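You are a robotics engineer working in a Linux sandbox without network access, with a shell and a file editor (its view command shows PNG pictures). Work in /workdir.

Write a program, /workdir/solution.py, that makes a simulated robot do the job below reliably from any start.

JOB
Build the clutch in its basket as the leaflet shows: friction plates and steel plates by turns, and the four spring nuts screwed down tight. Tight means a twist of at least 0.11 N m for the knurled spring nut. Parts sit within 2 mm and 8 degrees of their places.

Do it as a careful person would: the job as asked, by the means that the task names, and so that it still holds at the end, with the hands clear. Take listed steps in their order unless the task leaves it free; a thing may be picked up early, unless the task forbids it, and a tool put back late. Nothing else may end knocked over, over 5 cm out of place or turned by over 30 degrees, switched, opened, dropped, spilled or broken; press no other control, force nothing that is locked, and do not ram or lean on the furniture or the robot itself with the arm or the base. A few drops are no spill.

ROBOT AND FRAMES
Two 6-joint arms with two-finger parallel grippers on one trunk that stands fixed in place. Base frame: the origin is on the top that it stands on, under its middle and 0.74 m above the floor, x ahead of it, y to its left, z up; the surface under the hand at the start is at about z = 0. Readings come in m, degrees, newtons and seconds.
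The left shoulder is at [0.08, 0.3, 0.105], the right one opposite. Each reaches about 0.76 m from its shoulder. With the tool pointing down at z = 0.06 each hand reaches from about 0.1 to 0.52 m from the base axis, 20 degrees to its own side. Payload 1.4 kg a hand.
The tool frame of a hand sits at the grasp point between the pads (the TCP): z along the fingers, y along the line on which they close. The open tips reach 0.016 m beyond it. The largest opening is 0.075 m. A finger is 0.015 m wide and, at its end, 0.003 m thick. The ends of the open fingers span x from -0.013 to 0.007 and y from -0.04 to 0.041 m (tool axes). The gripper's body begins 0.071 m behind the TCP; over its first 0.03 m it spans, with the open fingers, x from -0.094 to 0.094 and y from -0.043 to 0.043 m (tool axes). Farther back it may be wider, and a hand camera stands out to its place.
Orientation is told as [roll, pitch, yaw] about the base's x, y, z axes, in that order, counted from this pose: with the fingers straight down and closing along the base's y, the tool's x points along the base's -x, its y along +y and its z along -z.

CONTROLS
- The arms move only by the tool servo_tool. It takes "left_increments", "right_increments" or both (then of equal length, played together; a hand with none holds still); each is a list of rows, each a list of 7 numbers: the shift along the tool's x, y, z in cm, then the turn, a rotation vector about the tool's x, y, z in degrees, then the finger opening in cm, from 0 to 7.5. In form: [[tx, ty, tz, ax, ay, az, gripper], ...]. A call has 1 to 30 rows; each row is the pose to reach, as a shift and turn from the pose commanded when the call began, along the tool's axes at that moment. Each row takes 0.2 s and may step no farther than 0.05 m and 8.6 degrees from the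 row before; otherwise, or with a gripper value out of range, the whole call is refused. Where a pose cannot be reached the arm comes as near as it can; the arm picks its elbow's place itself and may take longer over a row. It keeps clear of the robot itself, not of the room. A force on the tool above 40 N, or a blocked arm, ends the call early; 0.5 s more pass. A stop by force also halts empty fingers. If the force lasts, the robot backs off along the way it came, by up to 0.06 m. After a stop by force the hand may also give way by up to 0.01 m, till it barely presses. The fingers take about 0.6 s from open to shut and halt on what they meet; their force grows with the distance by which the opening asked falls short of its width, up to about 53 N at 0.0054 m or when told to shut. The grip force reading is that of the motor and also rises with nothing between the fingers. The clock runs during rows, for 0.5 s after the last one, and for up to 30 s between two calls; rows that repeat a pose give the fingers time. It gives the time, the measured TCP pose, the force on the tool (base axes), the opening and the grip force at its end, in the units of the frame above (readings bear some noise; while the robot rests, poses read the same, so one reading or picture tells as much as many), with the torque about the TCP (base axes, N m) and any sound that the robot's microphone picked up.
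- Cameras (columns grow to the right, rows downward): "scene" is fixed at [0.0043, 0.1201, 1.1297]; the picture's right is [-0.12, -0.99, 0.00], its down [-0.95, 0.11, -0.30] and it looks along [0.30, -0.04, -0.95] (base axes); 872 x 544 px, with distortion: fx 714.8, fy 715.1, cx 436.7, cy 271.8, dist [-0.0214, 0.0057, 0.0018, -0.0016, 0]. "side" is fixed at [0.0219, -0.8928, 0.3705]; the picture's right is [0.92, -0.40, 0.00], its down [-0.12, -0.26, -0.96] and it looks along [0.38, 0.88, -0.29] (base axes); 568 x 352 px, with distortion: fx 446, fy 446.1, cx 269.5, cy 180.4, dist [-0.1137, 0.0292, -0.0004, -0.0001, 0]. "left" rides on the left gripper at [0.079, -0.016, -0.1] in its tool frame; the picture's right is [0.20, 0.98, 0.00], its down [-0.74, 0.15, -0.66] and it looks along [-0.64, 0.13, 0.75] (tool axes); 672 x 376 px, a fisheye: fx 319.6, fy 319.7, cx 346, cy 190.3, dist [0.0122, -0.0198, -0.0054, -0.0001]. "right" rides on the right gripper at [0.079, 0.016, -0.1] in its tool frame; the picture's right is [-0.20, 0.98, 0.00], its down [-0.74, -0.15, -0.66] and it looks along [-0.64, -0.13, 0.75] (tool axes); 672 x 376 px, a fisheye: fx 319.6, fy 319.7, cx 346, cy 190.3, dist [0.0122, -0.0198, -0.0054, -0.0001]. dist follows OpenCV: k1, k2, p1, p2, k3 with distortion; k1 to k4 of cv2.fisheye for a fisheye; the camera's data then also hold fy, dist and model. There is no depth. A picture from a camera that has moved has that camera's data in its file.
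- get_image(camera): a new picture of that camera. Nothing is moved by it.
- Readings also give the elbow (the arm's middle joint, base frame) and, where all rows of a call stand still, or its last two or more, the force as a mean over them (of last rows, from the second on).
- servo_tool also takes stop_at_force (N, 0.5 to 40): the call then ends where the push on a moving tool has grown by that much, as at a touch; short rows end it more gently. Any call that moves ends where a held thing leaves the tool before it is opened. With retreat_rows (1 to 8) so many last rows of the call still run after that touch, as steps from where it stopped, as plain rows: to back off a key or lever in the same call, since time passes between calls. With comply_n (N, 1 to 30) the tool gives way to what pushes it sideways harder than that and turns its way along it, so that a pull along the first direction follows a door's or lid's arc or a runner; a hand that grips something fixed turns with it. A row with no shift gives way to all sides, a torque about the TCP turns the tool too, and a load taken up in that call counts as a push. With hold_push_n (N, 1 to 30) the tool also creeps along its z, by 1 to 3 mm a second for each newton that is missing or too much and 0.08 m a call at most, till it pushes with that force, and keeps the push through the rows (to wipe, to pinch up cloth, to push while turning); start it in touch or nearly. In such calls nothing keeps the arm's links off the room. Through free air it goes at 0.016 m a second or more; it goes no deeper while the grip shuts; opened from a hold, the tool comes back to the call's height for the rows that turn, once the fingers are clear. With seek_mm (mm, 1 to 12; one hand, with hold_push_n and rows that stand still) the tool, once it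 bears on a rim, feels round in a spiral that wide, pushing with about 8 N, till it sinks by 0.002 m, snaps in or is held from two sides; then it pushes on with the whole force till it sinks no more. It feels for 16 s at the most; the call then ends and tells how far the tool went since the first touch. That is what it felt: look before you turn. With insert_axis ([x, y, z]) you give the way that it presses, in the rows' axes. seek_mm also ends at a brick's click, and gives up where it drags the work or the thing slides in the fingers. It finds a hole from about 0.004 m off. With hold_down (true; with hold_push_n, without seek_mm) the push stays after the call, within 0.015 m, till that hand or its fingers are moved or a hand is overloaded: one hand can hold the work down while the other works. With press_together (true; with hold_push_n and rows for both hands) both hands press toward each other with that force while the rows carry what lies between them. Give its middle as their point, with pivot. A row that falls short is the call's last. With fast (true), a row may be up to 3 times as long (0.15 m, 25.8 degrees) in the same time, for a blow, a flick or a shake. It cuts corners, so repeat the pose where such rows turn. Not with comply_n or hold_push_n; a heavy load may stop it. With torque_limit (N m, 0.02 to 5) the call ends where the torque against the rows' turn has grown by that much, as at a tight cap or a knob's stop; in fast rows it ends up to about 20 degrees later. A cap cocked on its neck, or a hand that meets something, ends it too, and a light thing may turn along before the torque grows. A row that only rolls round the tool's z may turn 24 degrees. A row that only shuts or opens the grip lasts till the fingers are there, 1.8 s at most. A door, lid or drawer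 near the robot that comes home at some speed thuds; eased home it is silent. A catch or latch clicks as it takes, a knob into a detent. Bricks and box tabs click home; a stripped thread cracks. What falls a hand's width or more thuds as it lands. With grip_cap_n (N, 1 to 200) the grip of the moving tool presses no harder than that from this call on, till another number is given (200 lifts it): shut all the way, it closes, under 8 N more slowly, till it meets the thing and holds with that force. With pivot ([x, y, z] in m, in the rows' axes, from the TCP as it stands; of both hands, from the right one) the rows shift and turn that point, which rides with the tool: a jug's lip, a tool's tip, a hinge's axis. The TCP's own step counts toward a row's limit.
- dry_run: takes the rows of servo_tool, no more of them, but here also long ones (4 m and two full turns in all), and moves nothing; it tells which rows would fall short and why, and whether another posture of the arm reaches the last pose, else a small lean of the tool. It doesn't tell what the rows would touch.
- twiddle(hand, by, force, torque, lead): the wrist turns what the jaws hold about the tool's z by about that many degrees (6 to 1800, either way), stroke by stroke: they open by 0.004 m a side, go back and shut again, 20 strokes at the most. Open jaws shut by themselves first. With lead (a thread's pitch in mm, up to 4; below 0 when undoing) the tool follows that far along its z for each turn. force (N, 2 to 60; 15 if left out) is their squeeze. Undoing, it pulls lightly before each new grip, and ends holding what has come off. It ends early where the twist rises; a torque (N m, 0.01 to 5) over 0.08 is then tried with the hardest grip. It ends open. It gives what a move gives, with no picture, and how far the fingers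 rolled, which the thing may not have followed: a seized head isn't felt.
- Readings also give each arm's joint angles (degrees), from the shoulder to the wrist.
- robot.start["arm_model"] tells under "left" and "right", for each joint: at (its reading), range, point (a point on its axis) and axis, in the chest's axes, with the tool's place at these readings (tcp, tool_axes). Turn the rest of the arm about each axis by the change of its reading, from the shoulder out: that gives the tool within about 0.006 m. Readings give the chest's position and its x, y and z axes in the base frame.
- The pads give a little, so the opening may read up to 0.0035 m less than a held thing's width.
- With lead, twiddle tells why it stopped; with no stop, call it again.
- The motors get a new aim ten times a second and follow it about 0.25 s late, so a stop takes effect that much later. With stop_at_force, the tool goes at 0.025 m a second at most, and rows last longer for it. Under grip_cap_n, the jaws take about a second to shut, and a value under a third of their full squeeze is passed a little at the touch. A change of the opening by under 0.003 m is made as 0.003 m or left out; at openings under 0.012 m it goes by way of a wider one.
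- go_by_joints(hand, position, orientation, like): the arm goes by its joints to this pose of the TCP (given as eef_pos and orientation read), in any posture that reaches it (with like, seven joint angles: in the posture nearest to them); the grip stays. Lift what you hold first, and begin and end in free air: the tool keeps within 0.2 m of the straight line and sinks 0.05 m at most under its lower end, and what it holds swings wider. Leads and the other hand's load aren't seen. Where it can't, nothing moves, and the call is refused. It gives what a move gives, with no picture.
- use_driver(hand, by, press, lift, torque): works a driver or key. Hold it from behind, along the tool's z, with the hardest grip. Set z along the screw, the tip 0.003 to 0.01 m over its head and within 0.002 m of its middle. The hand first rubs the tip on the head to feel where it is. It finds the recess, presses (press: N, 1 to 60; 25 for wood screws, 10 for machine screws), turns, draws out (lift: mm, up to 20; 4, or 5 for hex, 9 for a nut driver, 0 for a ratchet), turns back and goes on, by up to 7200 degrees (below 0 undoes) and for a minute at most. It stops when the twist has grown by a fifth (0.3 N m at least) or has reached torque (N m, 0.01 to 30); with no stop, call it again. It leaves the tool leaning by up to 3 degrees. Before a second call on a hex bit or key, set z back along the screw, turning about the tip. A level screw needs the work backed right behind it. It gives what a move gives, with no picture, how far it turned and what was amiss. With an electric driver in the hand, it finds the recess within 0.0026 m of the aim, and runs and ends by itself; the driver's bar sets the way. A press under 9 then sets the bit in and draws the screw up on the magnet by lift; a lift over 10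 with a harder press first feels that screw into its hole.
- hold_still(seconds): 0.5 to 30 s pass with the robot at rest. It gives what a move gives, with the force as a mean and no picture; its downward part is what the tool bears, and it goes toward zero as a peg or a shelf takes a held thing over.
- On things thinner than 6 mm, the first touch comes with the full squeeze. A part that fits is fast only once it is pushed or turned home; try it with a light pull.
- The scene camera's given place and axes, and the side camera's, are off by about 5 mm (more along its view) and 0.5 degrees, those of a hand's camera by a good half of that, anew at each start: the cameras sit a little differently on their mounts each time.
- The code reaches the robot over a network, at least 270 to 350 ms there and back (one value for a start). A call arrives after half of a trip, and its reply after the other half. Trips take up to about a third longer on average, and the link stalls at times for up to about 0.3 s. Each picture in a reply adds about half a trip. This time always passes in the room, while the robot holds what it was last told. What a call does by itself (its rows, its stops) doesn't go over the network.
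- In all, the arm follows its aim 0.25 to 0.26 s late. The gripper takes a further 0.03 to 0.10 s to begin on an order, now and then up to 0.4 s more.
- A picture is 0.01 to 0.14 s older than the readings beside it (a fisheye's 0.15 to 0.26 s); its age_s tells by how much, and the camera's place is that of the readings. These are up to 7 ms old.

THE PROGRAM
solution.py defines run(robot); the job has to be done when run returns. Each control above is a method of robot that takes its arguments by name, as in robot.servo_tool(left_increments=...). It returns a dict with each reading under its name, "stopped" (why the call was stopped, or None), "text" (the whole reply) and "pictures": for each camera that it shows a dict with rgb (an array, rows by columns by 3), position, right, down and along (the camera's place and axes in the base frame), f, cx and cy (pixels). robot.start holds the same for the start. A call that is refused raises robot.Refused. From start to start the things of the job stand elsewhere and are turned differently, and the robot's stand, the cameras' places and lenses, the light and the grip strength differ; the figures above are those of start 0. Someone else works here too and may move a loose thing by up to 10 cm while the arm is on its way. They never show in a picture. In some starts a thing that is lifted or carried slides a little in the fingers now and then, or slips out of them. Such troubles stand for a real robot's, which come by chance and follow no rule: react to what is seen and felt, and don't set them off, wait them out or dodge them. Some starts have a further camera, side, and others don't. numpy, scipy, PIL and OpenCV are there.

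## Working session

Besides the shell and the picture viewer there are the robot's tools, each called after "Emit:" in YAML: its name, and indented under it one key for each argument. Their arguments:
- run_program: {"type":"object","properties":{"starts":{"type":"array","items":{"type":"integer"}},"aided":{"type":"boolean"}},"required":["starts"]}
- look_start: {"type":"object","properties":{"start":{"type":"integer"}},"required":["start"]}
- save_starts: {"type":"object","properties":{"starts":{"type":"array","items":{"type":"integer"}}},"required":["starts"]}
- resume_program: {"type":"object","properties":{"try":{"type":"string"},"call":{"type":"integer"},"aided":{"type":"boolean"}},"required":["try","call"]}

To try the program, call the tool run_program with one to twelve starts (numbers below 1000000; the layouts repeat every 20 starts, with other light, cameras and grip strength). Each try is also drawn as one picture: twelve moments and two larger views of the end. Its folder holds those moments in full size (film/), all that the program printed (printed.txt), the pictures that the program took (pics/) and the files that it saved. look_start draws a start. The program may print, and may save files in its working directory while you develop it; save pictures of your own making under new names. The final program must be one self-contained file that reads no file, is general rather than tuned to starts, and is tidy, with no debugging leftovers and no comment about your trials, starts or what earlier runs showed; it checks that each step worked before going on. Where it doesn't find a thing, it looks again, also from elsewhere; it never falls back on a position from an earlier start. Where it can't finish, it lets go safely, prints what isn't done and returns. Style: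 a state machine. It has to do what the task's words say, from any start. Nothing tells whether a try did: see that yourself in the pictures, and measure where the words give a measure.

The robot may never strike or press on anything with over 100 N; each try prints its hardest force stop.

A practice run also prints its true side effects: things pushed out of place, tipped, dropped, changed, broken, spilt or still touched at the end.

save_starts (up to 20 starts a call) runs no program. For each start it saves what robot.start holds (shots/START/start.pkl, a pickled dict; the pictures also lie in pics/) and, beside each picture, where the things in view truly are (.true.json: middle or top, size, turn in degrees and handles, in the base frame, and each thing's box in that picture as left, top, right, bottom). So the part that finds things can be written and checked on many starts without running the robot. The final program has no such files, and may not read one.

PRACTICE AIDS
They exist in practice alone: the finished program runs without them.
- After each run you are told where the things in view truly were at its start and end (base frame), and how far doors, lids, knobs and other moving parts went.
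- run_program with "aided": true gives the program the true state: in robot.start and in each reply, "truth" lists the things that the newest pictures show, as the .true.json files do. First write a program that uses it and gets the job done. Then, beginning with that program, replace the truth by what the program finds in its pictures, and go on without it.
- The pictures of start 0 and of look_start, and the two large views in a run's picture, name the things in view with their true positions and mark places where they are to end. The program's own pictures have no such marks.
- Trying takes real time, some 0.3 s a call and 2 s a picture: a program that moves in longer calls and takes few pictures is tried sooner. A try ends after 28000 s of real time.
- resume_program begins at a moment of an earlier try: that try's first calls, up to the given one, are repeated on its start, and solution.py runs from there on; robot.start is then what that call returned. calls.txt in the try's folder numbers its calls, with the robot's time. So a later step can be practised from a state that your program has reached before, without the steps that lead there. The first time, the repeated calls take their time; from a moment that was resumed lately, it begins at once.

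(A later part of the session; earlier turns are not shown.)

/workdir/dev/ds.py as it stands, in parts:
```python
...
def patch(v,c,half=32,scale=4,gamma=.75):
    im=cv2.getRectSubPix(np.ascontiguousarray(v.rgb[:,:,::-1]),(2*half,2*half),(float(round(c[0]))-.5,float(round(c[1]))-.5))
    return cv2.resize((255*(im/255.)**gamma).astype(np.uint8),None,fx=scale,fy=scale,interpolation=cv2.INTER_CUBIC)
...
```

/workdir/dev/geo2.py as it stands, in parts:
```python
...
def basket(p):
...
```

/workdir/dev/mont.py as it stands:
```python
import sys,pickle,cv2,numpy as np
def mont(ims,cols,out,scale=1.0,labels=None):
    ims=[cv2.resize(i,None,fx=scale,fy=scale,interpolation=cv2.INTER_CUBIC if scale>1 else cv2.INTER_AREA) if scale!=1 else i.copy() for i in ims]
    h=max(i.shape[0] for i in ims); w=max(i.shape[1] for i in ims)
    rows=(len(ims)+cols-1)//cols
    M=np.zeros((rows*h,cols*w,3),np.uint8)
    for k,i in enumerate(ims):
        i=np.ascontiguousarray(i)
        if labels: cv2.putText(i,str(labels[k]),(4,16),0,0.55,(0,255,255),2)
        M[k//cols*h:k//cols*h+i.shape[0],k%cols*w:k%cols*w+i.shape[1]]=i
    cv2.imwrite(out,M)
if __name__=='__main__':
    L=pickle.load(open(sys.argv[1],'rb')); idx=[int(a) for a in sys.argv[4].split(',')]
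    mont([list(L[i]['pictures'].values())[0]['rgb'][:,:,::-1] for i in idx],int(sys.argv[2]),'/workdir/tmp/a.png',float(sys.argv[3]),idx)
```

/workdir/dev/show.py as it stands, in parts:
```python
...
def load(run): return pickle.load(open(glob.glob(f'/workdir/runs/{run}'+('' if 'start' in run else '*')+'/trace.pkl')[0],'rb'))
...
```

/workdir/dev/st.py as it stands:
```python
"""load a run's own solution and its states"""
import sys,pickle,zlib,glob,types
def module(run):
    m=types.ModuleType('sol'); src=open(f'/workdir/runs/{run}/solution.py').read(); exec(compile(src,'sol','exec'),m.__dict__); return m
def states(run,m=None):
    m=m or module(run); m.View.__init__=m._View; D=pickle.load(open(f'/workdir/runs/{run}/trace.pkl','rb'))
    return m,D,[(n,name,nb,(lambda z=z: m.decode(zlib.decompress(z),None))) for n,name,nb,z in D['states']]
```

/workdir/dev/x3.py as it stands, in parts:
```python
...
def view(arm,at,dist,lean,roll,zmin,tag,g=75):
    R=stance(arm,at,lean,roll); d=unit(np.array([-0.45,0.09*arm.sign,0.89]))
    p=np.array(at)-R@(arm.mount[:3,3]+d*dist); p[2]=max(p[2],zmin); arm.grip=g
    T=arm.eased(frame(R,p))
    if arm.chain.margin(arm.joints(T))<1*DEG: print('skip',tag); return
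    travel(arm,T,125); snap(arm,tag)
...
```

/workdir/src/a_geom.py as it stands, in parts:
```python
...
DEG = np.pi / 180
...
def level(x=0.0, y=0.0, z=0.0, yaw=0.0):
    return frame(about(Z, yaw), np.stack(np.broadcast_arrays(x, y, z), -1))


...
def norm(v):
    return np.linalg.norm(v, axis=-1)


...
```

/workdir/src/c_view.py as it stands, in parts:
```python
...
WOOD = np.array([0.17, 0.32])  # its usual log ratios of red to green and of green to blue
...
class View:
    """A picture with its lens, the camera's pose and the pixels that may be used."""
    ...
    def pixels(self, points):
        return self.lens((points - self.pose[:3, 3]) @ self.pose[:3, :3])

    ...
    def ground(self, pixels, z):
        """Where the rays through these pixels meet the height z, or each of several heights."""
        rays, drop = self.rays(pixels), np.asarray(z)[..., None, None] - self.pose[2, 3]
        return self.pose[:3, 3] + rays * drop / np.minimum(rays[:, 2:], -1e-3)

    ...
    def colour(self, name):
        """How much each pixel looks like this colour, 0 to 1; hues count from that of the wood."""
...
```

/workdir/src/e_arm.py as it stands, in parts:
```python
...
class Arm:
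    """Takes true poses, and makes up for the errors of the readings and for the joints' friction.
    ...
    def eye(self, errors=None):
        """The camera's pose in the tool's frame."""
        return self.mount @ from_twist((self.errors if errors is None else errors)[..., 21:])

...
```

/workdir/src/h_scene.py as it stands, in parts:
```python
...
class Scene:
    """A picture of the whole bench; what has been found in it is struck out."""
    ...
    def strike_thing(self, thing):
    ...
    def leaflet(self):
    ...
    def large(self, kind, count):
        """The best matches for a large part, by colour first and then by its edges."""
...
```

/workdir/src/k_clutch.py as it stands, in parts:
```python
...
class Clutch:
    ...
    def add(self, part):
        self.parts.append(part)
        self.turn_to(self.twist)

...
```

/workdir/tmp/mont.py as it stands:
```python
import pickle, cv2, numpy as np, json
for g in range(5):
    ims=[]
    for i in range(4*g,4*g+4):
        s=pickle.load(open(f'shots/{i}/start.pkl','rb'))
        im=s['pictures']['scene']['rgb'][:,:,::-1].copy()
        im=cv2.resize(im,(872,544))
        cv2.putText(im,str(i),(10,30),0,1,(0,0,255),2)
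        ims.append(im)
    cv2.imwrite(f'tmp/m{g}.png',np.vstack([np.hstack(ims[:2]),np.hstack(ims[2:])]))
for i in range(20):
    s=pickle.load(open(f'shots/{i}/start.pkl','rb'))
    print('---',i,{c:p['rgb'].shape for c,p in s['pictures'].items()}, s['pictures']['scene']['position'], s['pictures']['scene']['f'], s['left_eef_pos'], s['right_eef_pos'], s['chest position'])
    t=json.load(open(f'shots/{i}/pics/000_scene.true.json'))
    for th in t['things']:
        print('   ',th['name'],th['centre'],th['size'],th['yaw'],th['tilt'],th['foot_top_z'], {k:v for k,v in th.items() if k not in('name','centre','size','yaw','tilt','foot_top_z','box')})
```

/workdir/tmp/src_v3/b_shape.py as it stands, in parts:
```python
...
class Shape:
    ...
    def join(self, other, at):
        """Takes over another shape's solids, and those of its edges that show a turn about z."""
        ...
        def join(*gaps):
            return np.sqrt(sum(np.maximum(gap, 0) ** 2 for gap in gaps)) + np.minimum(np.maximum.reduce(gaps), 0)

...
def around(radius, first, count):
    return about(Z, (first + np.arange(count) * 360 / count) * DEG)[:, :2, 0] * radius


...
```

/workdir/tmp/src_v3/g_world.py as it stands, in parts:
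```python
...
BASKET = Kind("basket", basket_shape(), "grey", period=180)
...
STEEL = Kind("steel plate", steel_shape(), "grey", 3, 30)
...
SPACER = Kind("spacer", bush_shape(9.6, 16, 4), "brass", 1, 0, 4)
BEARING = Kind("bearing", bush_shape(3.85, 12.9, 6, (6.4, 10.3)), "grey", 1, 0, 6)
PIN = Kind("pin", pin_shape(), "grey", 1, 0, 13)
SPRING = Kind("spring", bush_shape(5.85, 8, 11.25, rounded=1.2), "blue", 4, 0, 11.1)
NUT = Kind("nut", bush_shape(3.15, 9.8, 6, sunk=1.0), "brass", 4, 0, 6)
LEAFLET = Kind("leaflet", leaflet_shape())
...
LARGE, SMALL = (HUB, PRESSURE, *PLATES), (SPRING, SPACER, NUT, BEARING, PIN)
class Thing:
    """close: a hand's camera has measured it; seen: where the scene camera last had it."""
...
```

Emit:
save_starts:
  starts: [140,141,142,143,144,145,146,147,148,149,150,151,152,153,154,155,156,157,158,159]

```text
shots/140: start.pkl, pics/000_scene.true.json, pics/000_right.true.json, pics/000_left.true.json, pics/000_side.true.json
shots/141: start.pkl, pics/000_scene.true.json, pics/000_right.true.json, pics/000_left.true.json, pics/000_side.true.json
shots/142: start.pkl, pics/000_scene.true.json, pics/000_right.true.json, pics/000_left.true.json, pics/000_side.true.json
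shots/143: start.pkl, pics/000_scene.true.json, pics/000_right.true.json, pics/000_left.true.json, pics/000_side.true.json
shots/144: start.pkl, pics/000_scene.true.json, pics/000_right.true.json, pics/000_left.true.json, pics/000_side.true.json
shots/145: start.pkl, pics/000_scene.true.json, pics/000_right.true.json, pics/000_left.true.json, pics/000_side.true.json
shots/146: start.pkl, pics/000_scene.true.json, pics/000_right.true.json, pics/000_left.true.json, pics/000_side.true.json
shots/147: start.pkl, pics/000_scene.true.json, pics/000_right.true.json, pics/000_left.true.json, pics/000_side.true.json
shots/148: start.pkl, pics/000_scene.true.json, pics/000_right.true.json, pics/000_left.true.json, pics/000_side.true.json
shots/149: start.pkl, pics/000_scene.true.json, pics/000_right.true.json, pics/000_left.true.json, pics/000_side.true.json
shots/150: start.pkl, pics/000_scene.true.json, pics/000_right.true.json, pics/000_left.true.json, pics/000_side.true.json
shots/151: start.pkl, pics/000_scene.true.json, pics/000_right.true.json, pics/000_left.true.json, pics/000_side.true.json
shots/152: start.pkl, pics/000_scene.true.json, pics/000_right.true.json, pics/000_left.true.json, pics/000_side.true.json
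shots/153: start.pkl, pics/000_scene.true.json, pics/000_right.true.json, pics/000_left.true.json, pics/000_side.true.json
shots/154: start.pkl, pics/000_scene.true.json, pics/000_right.true.json, pics/000_left.true.json, pics/000_side.true.json
shots/155: start.pkl, pics/000_scene.true.json, pics/000_right.true.json, pics/000_left.true.json, pics/000_side.true.json
shots/156: start.pkl, pics/000_scene.true.json, pics/000_right.true.json, pics/000_left.true.json, pics/000_side.true.json
shots/157: start.pkl, pics/000_scene.true.json, pics/000_right.true.json, pics/000_left.true.json, pics/000_side.true.json
shots/158: start.pkl, pics/000_scene.true.json, pics/000_right.true.json, pics/000_left.true.json, pics/000_side.true.json
shots/159: start.pkl, pics/000_scene.true.json, pics/000_right.true.json, pics/000_left.true.json, pics/000_side.true.json
```

```bash
cd /workdir; rm -f tmp/a.png; cat > tmp/g1.py <<'E'
# truth of small parts per layout (union over cameras and starts), and lens data
import sys,glob,json,pickle,numpy as np
L={}
for f in glob.glob('/workdir/shots/*/pics/*.true.json'):
    s=int(f.split('/')[3])
    for t in json.load(open(f))['things']:
        if any(w in t['name'] for w in('spacer','bearing','pin','spring','nut')):
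            l=L.setdefault(s%20,[]); c=np.array(t['centre'])*1e3
            if not any(n==t['name'] and np.linalg.norm(c-p)<8 for n,p,_ in l): l.append((t['name'],c,t.get('tilt')))
for s in sorted(L): print(s,' '.join('%s(%d,%d,%d)%s'%(n.split()[-1][:3],*p,'t%d'%t if t else '') for n,p,t in sorted(L[s],key=lambda x:x[0])))
pickle.dump(L,open('/workdir/tmp/truth.pkl','wb'))
for s in (0,20,100,120,140,15,115,135,155):
    try: j=json.load(open(f'/workdir/shots/{s}/pics/000_scene.json')); print(s,np.round(j['position'],2),np.round(j['along'],2),round(j['f']))
    except Exception as e: pass
E
python3 tmp/g1.py
```

```text
0 spr(224,222,20) spr(203,59,11) spr(315,210,20) spa(568,337,4) bea(497,-23,6) pin(322,-50,13)
1 spr(185,40,11) spr(283,108,20) spr(321,64,11) spa(101,32,4) bea(407,-222,15) pin(207,-217,22)
2 spr(151,147,11) spr(281,196,20) spr(327,195,20) spa(596,368,4) bea(487,-31,6) pin(473,141,13)
3 spr(128,171,11) spr(276,87,20) spr(324,81,20) spa(643,227,4) bea(127,-200,6) pin(199,-112,13)
4 spr(168,159,11) spr(207,69,11) spr(330,158,11) spa(247,168,11)t28 bea(551,-343,6) pin(510,-211,13)
5 spr(138,123,11) spr(286,198,20) spr(326,164,11) spa(205,95,4) bea(118,1,6) pin(536,-195,13)
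6 spr(135,172,11) spr(328,229,8)t90 spr(376,238,8)t90 spa(471,266,10)t25 bea(481,21,6) pin(182,85,13)
7 spr(118,98,11) spr(313,164,20) spr(344,189,20) spa(485,201,13) bea(415,-138,15) pin(220,-180,22)
8 spr(156,150,11) spr(308,215,20) spr(354,218,20) spa(480,148,4) bea(570,-187,6) pin(511,-102,13)
9 spr(199,249,11) spr(278,152,8)t90 spr(182,110,11) spa(444,143,4) bea(393,-368,15) pin(492,-20,13)
10 spr(166,251,8)t90 spr(256,251,20) spr(302,246,20) spa(454,167,4) bea(563,-236,6) pin(449,-262,22)
11 spr(107,175,11) spr(114,94,11) spr(266,180,20) spa(131,33,4) bea(380,-169,15) pin(414,-472,22)
12 spr(154,61,11) spr(285,179,20) spr(352,136,8)t90 spa(476,166,11)t26 bea(170,-40,6) pin(499,-209,13)
13 spr(172,134,11) spr(210,50,11) spr(331,160,20) spa(476,125,12)t34 bea(172,-124,12)t34 pin(496,-75,13)
14 spr(105,101,11) spr(264,129,20) spr(296,152,20) spa(405,102,4) bea(433,-115,12)t32 pin(390,-81,13)
15 spr(74,163,11) spr(286,198,20) spr(332,198,20) spa(642,358,4) bea(545,-290,6) pin(442,-24,13)
16 spr(57,100,11) spr(158,177,11) spr(341,188,20) spa(133,243,4) bea(612,-221,6) pin(460,-90,22)
17 spr(60,93,11) spr(247,190,8)t90 spr(308,231,20) spa(616,347,4) bea(476,-25,6) pin(240,-80,22)
18 spr(159,151,11) spr(183,49,11) spr(327,238,20) spa(585,362,4) bea(127,-122,6) pin(226,-80,13)
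19 spr(96,116,11) spr(223,206,20) spr(282,198,20) spa(561,362,4) bea(195,-75,15) pin(335,-317,22)
0 [0.   0.12 1.13] [ 0.3  -0.04 -0.95] 715
100 [0.42 0.1  1.18] [-0.12 -0.03 -0.99] 648
120 [-0.01  0.21  1.11] [ 0.32 -0.12 -0.94] 715
140 [ 0.22 -0.07  1.17] [ 0.08  0.08 -0.99] 621
15 [0.01 0.12 1.05] [ 0.31 -0.05 -0.95] 715
115 [0.02 0.15 1.06] [ 0.29 -0.07 -0.95] 715
135 [0.04 0.14 1.06] [ 0.27 -0.07 -0.96] 715
155 [0.1  0.17 1.08] [ 0.2  -0.12 -0.97] 669
```

```bash
cd /workdir; cat > tmp/g2.py <<'E'
import sys,glob,json,pickle; sys.path[:0]=['/workdir/dev','/workdir/src']
from l_job import *
import st
from multiprocessing import Pool
TR=pickle.load(open('/workdir/tmp/truth.pkl','rb')); LY=pickle.load(open('/workdir/tmp/layouts.pkl','rb'))
NM={'spacer':SPACER,'bearing':BEARING,'pin':PIN,'spring':SPRING}
def labels(s):
    L=[(NM[n.split()[-1]],p) for n,p,_ in TR[s%20]]
    extra={4:[(364,200)],5:[(352,180)],13:[(381,152)],16:[(380,196)],15:[(403,192)]}.get(s%20,[])
    for n,p in LY[s%20][2]+[('spring',np.r_[e,14]) for e in extra]:
        if n in('spring','nut') and all(norm((p-q)[:2])>24 for _,q in L): L.append((SPRING if n=='spring' else NUT,p))
    return L
def scene_of(key):
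    """a scene with the large things struck out"""
    if isinstance(key,int):
        class R: start=pickle.load(open(f'/workdir/shots/{key}/start.pkl','rb'))
        hands=[Arm(R,s) for s in('left','right')]; sc=Scene(R.start['pictures']['scene'],np.eye(4),hands); s=key
        lf=sc.leaflet()
        if lf: sc.strike_thing(lf)
        b=sc.large(BASKET,1)
        for k in LARGE: sc.large(k,k.count)
        for t in json.load(open(f'/workdir/shots/{key}/pics/000_scene.true.json'))['things']:
            if 'plate' in t['name'] and 'red' not in t['name']: sc.strike_thing(Thing(STEEL,level(*np.array(t['centre'])*1e3)))
        return sc,s,b[0].at if b else np.array([290,40,0.])
    m,D,S=st.states(key); n,name,nb,get=[x for x in S if x[1]=='choose'][0]; a=get()
    j=max(j for j,v in enumerate(D['views']) if v['call']<=n and v.get('model')!='fisheye'); p=dict(D['views'][j]); p['rgb']=cv2.imdecode(p['png'],1)
    sc=Scene(p,a.correction,a.hands); K={k.name:k for k in (BASKET,LEAFLET,*LARGE)}
    for t in a.things:
        if t.kind.name in K: sc.strike_thing(Thing(K[t.kind.name],t.pose))
    return sc,int(key.split('start')[1]),a.clutch.basket.at
def one(key):
    sc,s,mid=scene_of(key); sc.view.colours=sc.view.directions=None; return key,s,mid,sc.view.rgb,sc.view.pose,sc.view.focal,sc.view.centre,sc.view.dist,sc.open
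if __name__=='__main__':
    keys=sorted(int(d.split('/')[-1]) for d in glob.glob('/workdir/shots/*'))+[r.split('/')[-1] for r in sorted(glob.glob('/workdir/runs/02[137]*'))]
    pickle.dump(Pool(2).map(one,keys),open('/workdir/tmp/scenes.pkl','wb'))
E
time python3 tmp/g2.py; sed -n '/^def camera_frame/,/^$/p' src/*.py
```

```text
def camera_frame(picture):
    axes = np.array([picture["right"], picture["down"], picture["along"]]).T
    return frame(Rot.from_matrix(axes).as_matrix(), np.array(picture["position"]) * 1000)

real	0m45.229s
user	1m23.094s
sys	0m4.347s
```

```bash
cd /workdir; cat > tmp/g3.py <<'E'
from g2 import *
np.set_printoptions(suppress=True,linewidth=220,precision=2)
def scenes():
    for key,s,mid,rgb,pose,focal,centre,dist,op in pickle.load(open('/workdir/tmp/scenes.pkl','rb')):
        sc=object.__new__(Scene); sc.view=View(dict(rgb=rgb,f=focal[0],fy=focal[1],cx=centre[0],cy=centre[1],dist=dist,right=X,down=Y,along=Z,position=[0,0,0])); sc.view.pose=pose; sc.open=op
        yield key,s,mid,sc
def cold(v):
    logs=np.log(cv2.GaussianBlur(v.rgb.astype(np.float32),(0,0),.7)+6); hue=logs[...,:2]-logs[...,1:]
    wood=norm(hue-WOOD)<.2; hue-=np.median(hue[wood],0); wood=(norm(hue)<.11).astype(np.float32)[...,None]
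    hue-=cv2.blur(hue*wood,(61,61))/(cv2.blur(wood,(61,61))[...,None]+.05); return -hue.sum(-1)
if __name__=='__main__':
    F={}; missing=[]
    for key,s,mid,sc in scenes():
        v=sc.view; L=labels(s); C=cold(v); hit=set()
        for contour in cv2.findContours((v.colour('grey')*sc.open>.5).astype(np.uint8),cv2.RETR_EXTERNAL,cv2.CHAIN_APPROX_NONE)[0]:
            if len(contour)<8: continue
            rim=v.ground(contour[:,0],14); c,sides,_=cv2.minAreaRect(rim[:,:2].astype(np.float32)); at=np.r_[c,14]
            if max(sides)>45 or norm(at-mid)>520: continue
            m=np.zeros_like(sc.open); cv2.drawContours(m,[contour],-1,1,-1); m=m>0
            pr=v.pixels(at+np.c_[around(max(sides)/2+8,0,24),np.zeros(24)]); pr=tuple(np.clip(pr.round().astype(int),0,v.size-1).T[::-1])
            wood=np.maximum(v.colour('wood')[pr],.7*(sc.open[pr]==0)).mean(); light=v.tone.mean(-1); ref=np.median(light[pr])
            d=[norm((at-p)[:2]) for k,p in L]; i=int(np.argmin(d)); name=L[i][0].name if d[i]<22 else 'other'; hit.add(i if d[i]<22 else -1)
            ce=tuple(v.pixels(at).round().astype(int)[::-1])
            F.setdefault(name,[]).append([min(sides),max(sides),np.percentile(C[m],85),wood,light[m].mean()/ref,light[m].min()/ref,light[ce]/ref,C[ce]/np.percentile(C[m],85),m.sum()*(norm(at-v.pose[:3,3])/v.focal[0])**2/(sides[0]+1.5)/(sides[1]+1.5)])
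        for i,(k,p) in enumerate(L):
            px=v.pixels(p).round().astype(int)
            if k.colour!='brass' and i not in hit and (px>8).all() and (px<v.size-8).all() and sc.open[px[1]-6:px[1]+7,px[0]-6:px[0]+7].all(): missing.append((key,k.name,p.round().tolist()))
    print('short long cold wood mean min centre hollow fill')
    for n,f in F.items():
        print(n,len(f))
        for q in (1,5,50,95,99): print('   ',q,np.percentile(f,q,axis=0))
    print(missing)
E
cd tmp; python3 g3.py
```

```text
short long cold wood mean min centre hollow fill
other 386
    1 [0.   6.77 0.21 0.7  0.65 0.52 0.55 0.56 0.39]
    5 [0.66 8.16 0.25 0.76 0.73 0.59 0.69 0.7  0.52]
    50 [ 4.8  16.76  0.39  0.88  0.97  0.88  0.97  0.97  0.7 ]
    95 [20.41 41.3   0.54  0.95  1.17  1.07  1.23  1.06  1.09]
    99 [26.49 44.53  1.14  1.    1.29  1.1   1.38  1.12  1.21]
spring 411
    1 [16.54 17.82  0.64  0.91  0.76  0.41  0.41  0.04  0.7 ]
    5 [17.26 18.66  0.73  0.96  0.78  0.44  0.45  0.2   0.74]
    50 [19.26 23.39  1.17  1.    0.84  0.55  0.61  0.73  0.8 ]
    95 [20.92 28.69  1.37  1.    0.91  0.74  0.9   1.19  0.87]
    99 [21.57 30.71  1.43  1.    0.95  0.8   0.98  1.36  0.92]
pin 104
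    1 [ 8.42 10.14  0.41  0.95  0.73  0.6   0.71  0.99  0.66]
    5 [ 9.91 11.16  0.44  1.    0.77  0.63  0.75  1.01  0.71]
    50 [11.83 13.3   0.49  1.    0.83  0.7   0.83  1.05  0.8 ]
    95 [13.45 15.54  0.53  1.    0.89  0.77  0.92  1.09  0.89]
    99 [13.58 16.74  0.56  1.    0.93  0.79  0.99  1.1   0.93]
bearing 94
    1 [14.25 21.88  0.31  0.92  0.67  0.31  0.32 -0.18  0.63]
    5 [19.23 22.95  0.35  1.    0.71  0.35  0.37  0.03  0.72]
    50 [23.29 24.58  0.41  1.    0.8   0.51  0.55  0.41  0.78]
    95 [25.24 26.99  0.47  1.    0.88  0.62  0.66  0.88  0.88]
    99 [26.64 28.3   0.49  1.    0.98  0.65  0.69  0.96  0.93]
spacer 1
    1 [31.46 32.9   0.3   0.85  0.98  0.56  0.71 -0.64  0.73]
    5 [31.46 32.9   0.3   0.85  0.98  0.56  0.71 -0.64  0.73]
    50 [31.46 32.9   0.3   0.85  0.98  0.56  0.71 -0.64  0.73]
    95 [31.46 32.9   0.3   0.85  0.98  0.56  0.71 -0.64  0.73]
    99 [31.46 32.9   0.3   0.85  0.98  0.56  0.71 -0.64  0.73]
[(8, 'spring', [429.0, 196.0, 14.0]), (18, 'spring', [391.0, 239.0, 14.0]), (100, 'spring', [399.0, 211.0, 14.0]), (102, 'spring', [374.0, 195.0, 14.0]), (113, 'spring', [172.0, 134.0, 11.0]), (113, 'spring', [210.0, 50.0, 11.0]), (113, 'spring', [331.0, 160.0, 20.0]), (113, 'spring', [381, 152, 14]), (115, 'bearing', [545.0, -290.0, 6.0]), (116, 'spring', [386.0, 188.0, 14.0]), (131, 'bearing', [380.0, -169.0, 15.0]), (131, 'spring', [266.0, 180.0, 20.0]), (131, 'spring', [309.0, 190.0, 14.0]), (135, 'bearing', [545.0, -290.0, 6.0]), (136, 'bearing', [612.0, -221.0, 6.0]), (136, 'pin', [460.0, -90.0, 22.0]), (136, 'spring', [57.0, 100.0, 11.0]), (136, 'spring', [158.0, 177.0, 11.0]), (136, 'spring', [341.0, 188.0, 20.0]), (155, 'bearing', [545.0, -290.0, 6.0]), (157, 'spring', [341.0, 230.0, 14.0]), ('027_start31', 'pin', [414.0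, -472.0, 22.0])]
```

```bash
cd /workdir/tmp; rm -f a.png; cat > g4.py <<'E'
from g3 import *
from mont import mont
from ds import patch
want={113:[(172,134),(331,160)],131:[(380,-169),(266,180)],136:[(612,-221),(460,-90),(57,100)],115:[(545,-290)],8:[(429,196)],100:[(399,211)],157:[(341,230)],'027_start31':[(414,-472)]}
ims=[];lab=[]
for key,s,mid,sc in scenes():
    v=sc.view; rgb=v.rgb
    for q in want.get(key,[]):
        c=v.pixels(np.r_[q,14.]); v.colour('grey'); v.rgb=rgb; ims.append(patch(v,c,32,3)); lab.append(str(key)+str(q))
        v.rgb=(np.dstack([.4*(sc.open==0),v.colour('grey')*.6,v.colour('blue')])*255).astype(np.uint8); ims.append(patch(v,c,32,3,1)); lab.append(''); v.rgb=rgb
mont(ims,8,'/workdir/tmp/a.png',labels=lab)
E
python3 g4.py
```

```text
(no output)
```

View /workdir/tmp/a.png

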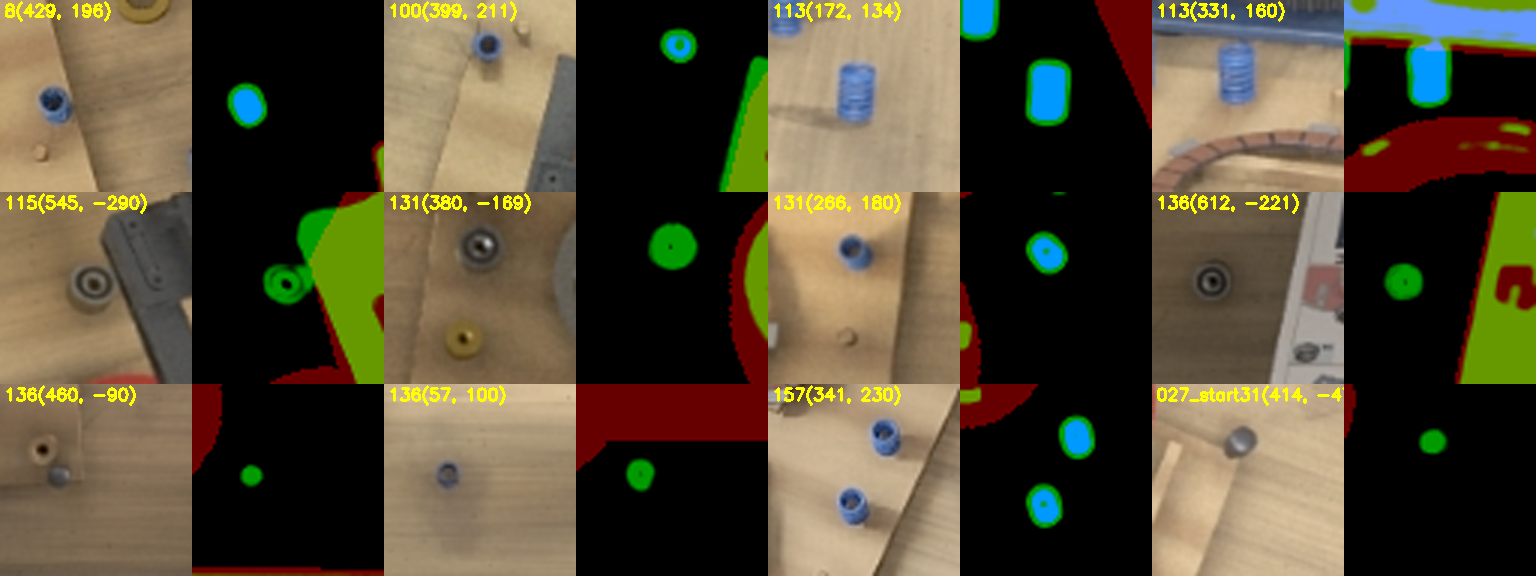

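```bash
cd /workdir/tmp; rm -f a.png; cat > g5.py <<'E'
from g3 import *
from mont import mont
R=[]
for key,s,mid,sc in scenes():
    v=sc.view; p=v.pose[:3,3]; d=np.array([300,0,0])-p
    R.append((np.arccos(-d[2]/norm(d))/DEG,key,p.round(),round(v.focal[0]),round(norm(d)/v.focal[0],2),v.size.tolist(),v.rgb))
R.sort(key=lambda r:-r[0])
for r in R[:12]: print('%.0f'%r[0],*r[1:6])
print(np.percentile([r[0] for r in R],[0,25,50,75,90]),np.percentile([r[4] for r in R],[0,25,50,75,100]),len(R))
mont([cv2.resize(r[6][:,:,::-1],None,fx=.72,fy=.72,interpolation=cv2.INTER_AREA) for r in R[:6]],3,'/workdir/tmp/a.png',labels=[str(r[1]) for r in R[:6]])
E
python3 g5.py
```

```text
68 113 [132. 940. 387.] 686 1.5 [872, 544]
43 103 [-256.  773. 1016.] 715 1.95 [872, 544]
32 116 [-114. -397.  929.] 679 1.61 [872, 544]
30 023_start24 [ -69. -428.  968.] 676 1.66 [872, 544]
22 134 [ -49.  268. 1083.] 656 1.78 [872, 544]
22 11 [ -65. -254. 1100.] 656 1.81 [872, 544]
22 027_start31 [ -77. -222. 1098.] 673 1.76 [872, 544]
21 159 [ -68.  166. 1050.] 715 1.57 [872, 544]
20 023_start27 [ -79. -177. 1124.] 675 1.78 [872, 544]
20 123 [ -53. -157. 1041.] 629 1.76 [872, 544]
20 4 [ -54.  181. 1095.] 715 1.63 [872, 544]
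19 132 [ -68. -160. 1137.] 715 1.69 [872, 544]
[ 3.35 12.46 15.26 17.02 19.6 ] [1.5  1.64 1.69 1.78 2.14] 108
```

View /workdir/tmp/a.png

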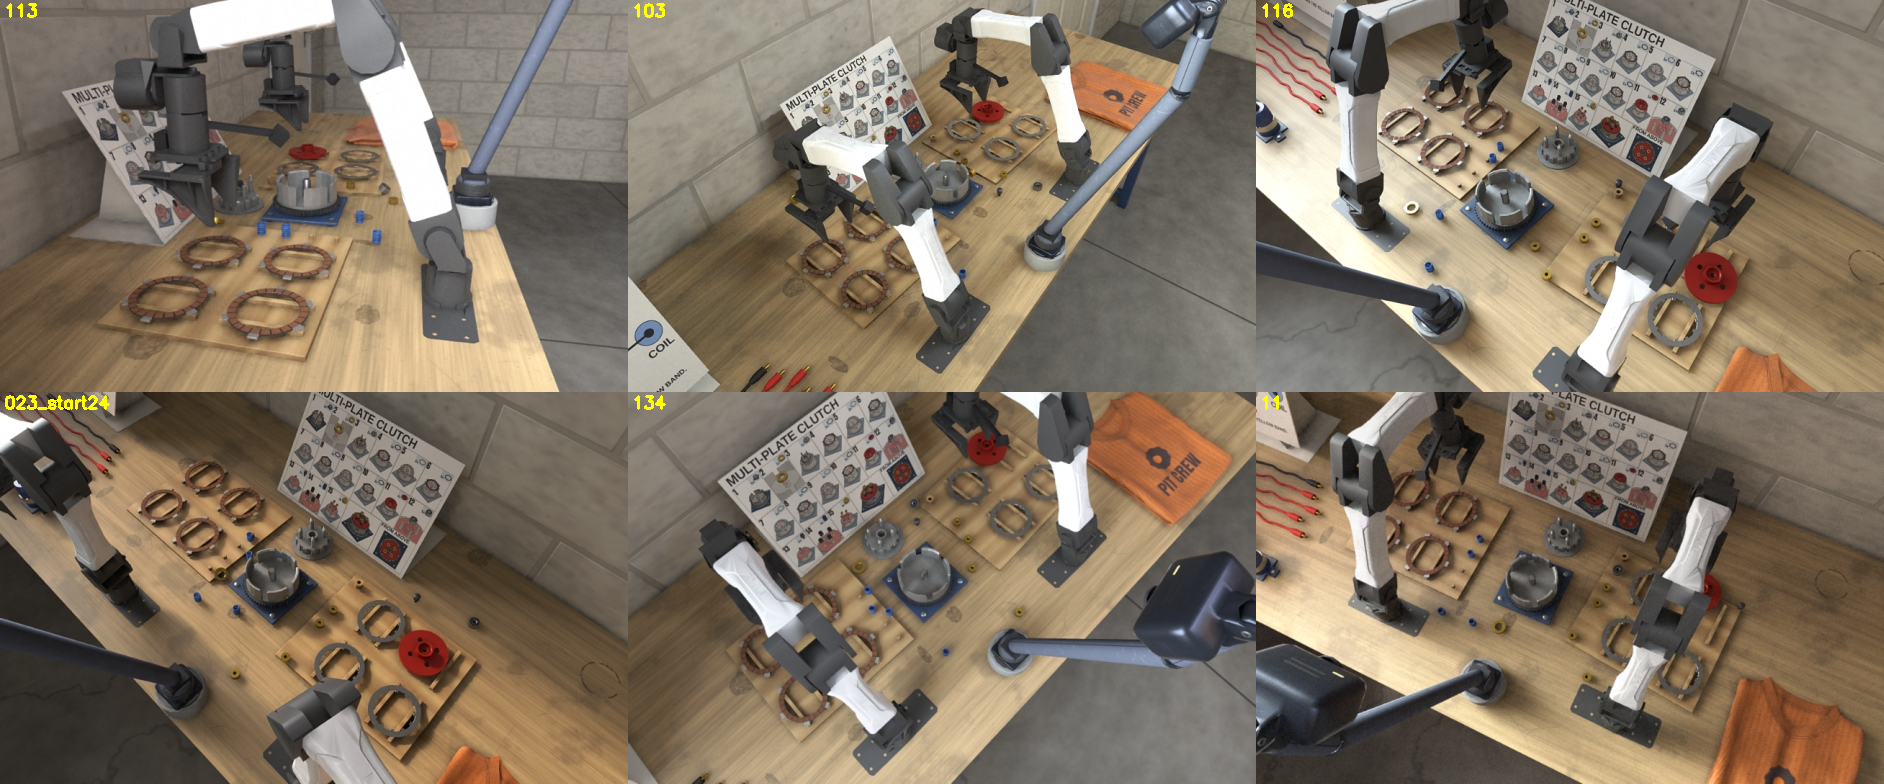

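```bash
cd /workdir; cat src/i_learn.py src/f_calib.py; sed -n '/def lens/,/def colour/p' src/c_view.py
```

```text
from i_close import *


# ---------------------------------------------------------------- learning the arms' errors

class Calibration:
    """Finds both arms' errors from how level things of known height look from many postures."""

    def __init__(self, arms):
        self.arms = arms
        self.sightings = {arm: [] for arm in arms}
        self.mounts = {}
        self.places = {}

    def fit_mount(self, arm, views):
        """Where the camera sits, from the outline of the fingers at several openings."""
        T, prior = inv(arm.mount), np.diag(ERROR_SPREAD[21:] ** -2)
        outlines = [finger_outline(view.width, arm.mount[1, 3]) for view in views]
        for reach in (18, 14, 10, 8, 6, 5, 4, 3, 2, 2, 1.5):
            found = []
            for view, outline in zip(views, outlines):
                pixels, normals, slope = view.normals(view.pose @ T, outline.points, outline.tangents)
                found.append((slope, *view.nearest_edges(pixels, normals, reach)))
            slope, offset, strength = map(np.concatenate, zip(*found))
            strayed, change = to_twist(arm.mount @ T), np.zeros(6)
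            for _ in range(4):
                weighed = slope.T * strength / (1 + ((offset - slope @ change) / (0.3 * reach)) ** 2)
                change = np.linalg.solve(weighed @ slope + prior, weighed @ offset - prior @ strayed)
            T = T @ from_twist(change)
        self.mounts[arm] = inv(T), whitener(weighed @ slope / 4, [0.15] * 3 + [0.002] * 3)
        arm.errors[21:] = to_twist(inv(T @ arm.mount))
        return np.mean(strength * np.exp(-(offset - slope @ change) ** 2 / 0.8))

    def study(self, view, things):
        """Measures those of the things that a picture shows, and brings the errors and the things up to date."""
        place_view(view)
        sightings = self.sightings[view.arm]
        known = {sighting[0] for sighting in sightings}
        for thing in things:
            if in_sight(thing, view):
                if thing in known and len(sightings) >= 4:
                    found = measure_large(thing.kind, [thing.pose], view, 15)
                else:
                    found = measure_large(thing.kind, varied(thing.pose, (-8, 0, 8), (-3, 0, 3)), view, 36)
                if found.score > GOOD:
                    z = RAIL_TOP * (thing.kind in PLATES)
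                    self.places.setdefault(thing, np.array([*found.pose[:2, 3], z, yaw_of(found.pose)]))
                    sightings.append((thing, view.q, inv(view.pose) @ found.pose,
                                      whitener(found.information, [0.3] * 3 + [0.002] * 3)))
        self.solve(2)
        for thing in self.places:
            thing.pose = self.place(thing)

    def place(self, key):
        return level(*self.places[key])

    def solve(self, rounds=4):
        keys = list(self.places)
        size = 27 * len(self.arms) + 3 * len(keys)
        nudge = np.r_[ERROR_SPREAD, 5, 5, 0.05] * 1e-3
        trials = np.vstack([np.zeros(30), np.diag(nudge)])[:, None]
        for _ in range(rounds):
            normal, pull = np.eye(size) * 1e-6, np.zeros(size)

            def take(columns, values):
                slope = ((values[1:len(columns) + 1] - values[0]) / nudge[:len(columns), None]).T
                weight = 1 / (1 + values[0] @ values[0] / 12)
                normal[np.ix_(columns, columns)] += weight * slope.T @ slope
                pull[columns] -= weight * slope.T @ values[0]

            for number, arm in enumerate(self.arms):
                own = np.arange(27) + 27 * number
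                errors = arm.errors + trials[..., :27]
                normal[own, own] += ERROR_SPREAD ** -2
                pull[own] -= arm.errors * ERROR_SPREAD ** -2
                if arm in self.mounts:
                    eye, scale = self.mounts[arm]
                    take(own, to_twist(eye @ inv(arm.eye(errors[:, 0]))) @ scale.T)
                if self.sightings[arm]:
                    names, q, seen, scales = zip(*self.sightings[arm])
                    places = np.array([self.places[name] for name in names]) + np.insert(trials[..., 27:], 2, 0, -1)
                    cameras = arm.pose(np.array(q), errors) @ arm.eye(errors)
                    misses = to_twist(inv(cameras @ np.array(seen)) @ level(*np.moveaxis(places, -1, 0)))
                    for k, name in enumerate(names):
                        take(np.r_[own, size - 3 * (len(keys) - keys.index(name)) + np.arange(3)], misses[:, k] @ scales[k].T)
            change = np.linalg.solve(normal, pull)
            for number, arm in enumerate(self.arms):
                arm.errors = arm.errors + change[27 * number:][:27]
            for key, step in zip(keys, change[27 * len(self.arms):].reshape(-1, 3)):
                self.places[key] = self.places[key] + np.insert(step, 2, 0)
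from d_hand import *
from e_arm import *


# ---------------------------------------------------------------- pictures from the hands

ERROR_SPREAD = np.r_[[8] * 3, [0.015] * 3, [0.05] * 6, [0.012] * 6, [1.5] * 3, [2.5] * 3, [0.004] * 3]
LOOSE = np.r_[[10.0] * 3, [0.1] * 3]


def take_view(arm, picture):
    view = View(picture)
    view.arm, view.q, view.width = arm, arm.q, arm.width
    place_view(view)
    return view


def place_view(view):
    view.pose = view.arm.pose(view.q) @ view.arm.eye()
    view.directions = None
    cover_hand(view, view.arm.eye(), view.width)


def whitener(information, floor):
    """Scales a twist's residual by how well a fit knows it."""
    covariance = np.linalg.inv(information + 1e-3 * np.diag(LOOSE ** -2)) + np.diag(np.square(floor))
    return np.linalg.inv(np.linalg.cholesky(covariance))
    def lens(self, points):
        """Pixels of points that are given in the camera's frame."""
        d, flat = self.dist, points[..., :2]
        if self.fisheye:
            radius = norm(flat) + 1e-9
            angle = np.arctan2(radius, points[..., 2])
            square = np.minimum(angle ** 2, 2)
            flat = flat * (angle * np.polyval([d[3], d[2], d[1], d[0], 1], square) / radius)[..., None]
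        else:
            flat = flat / np.maximum(points[..., 2:], 1)
            square = np.minimum((flat ** 2).sum(-1, keepdims=True), 1)
            flat = flat * (np.polyval([d[4], d[1], d[0], 1], square) + 2 * flat @ d[[3, 2], None]) + square * d[[3, 2]]
        return flat * self.focal + self.centre

    def pixels(self, points):
        return self.lens((points - self.pose[:3, 3]) @ self.pose[:3, :3])

    def rays(self, pixels):
        pixels = np.reshape(pixels, (-1, 1, 2)).astype(float)
        K = np.r_[np.c_[np.diag(self.focal), self.centre], [Z]]
        flat = (cv2.fisheye.undistortPoints if self.fisheye else cv2.undistortPoints)(pixels, K, self.dist)
        return unit(np.c_[flat.reshape(-1, 2), np.ones(len(pixels))]) @ self.pose[:3, :3].T

    def ground(self, pixels, z):
        """Where the rays through these pixels meet the height z, or each of several heights."""
        rays, drop = self.rays(pixels), np.asarray(z)[..., None, None] - self.pose[2, 3]
        return self.pose[:3, 3] + rays * drop / np.minimum(rays[:, 2:], -1e-3)

    def usable(self, pixels):
        column, row = np.moveaxis(np.clip(pixels.round().astype(int), 0, self.size - 1), -1, 0)
        return (self.free[row, column] > 0) & ((pixels > 4) & (pixels < self.size - 5)).all(-1)

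    def cover(self, pixels, grow=7):
        hull = cv2.convexHull(pixels.round().astype(np.int32))
        cv2.fillConvexPoly(self.free, hull, 0)
        cv2.polylines(self.free, [hull], True, 0, grow)

    def colour(self, name):
```

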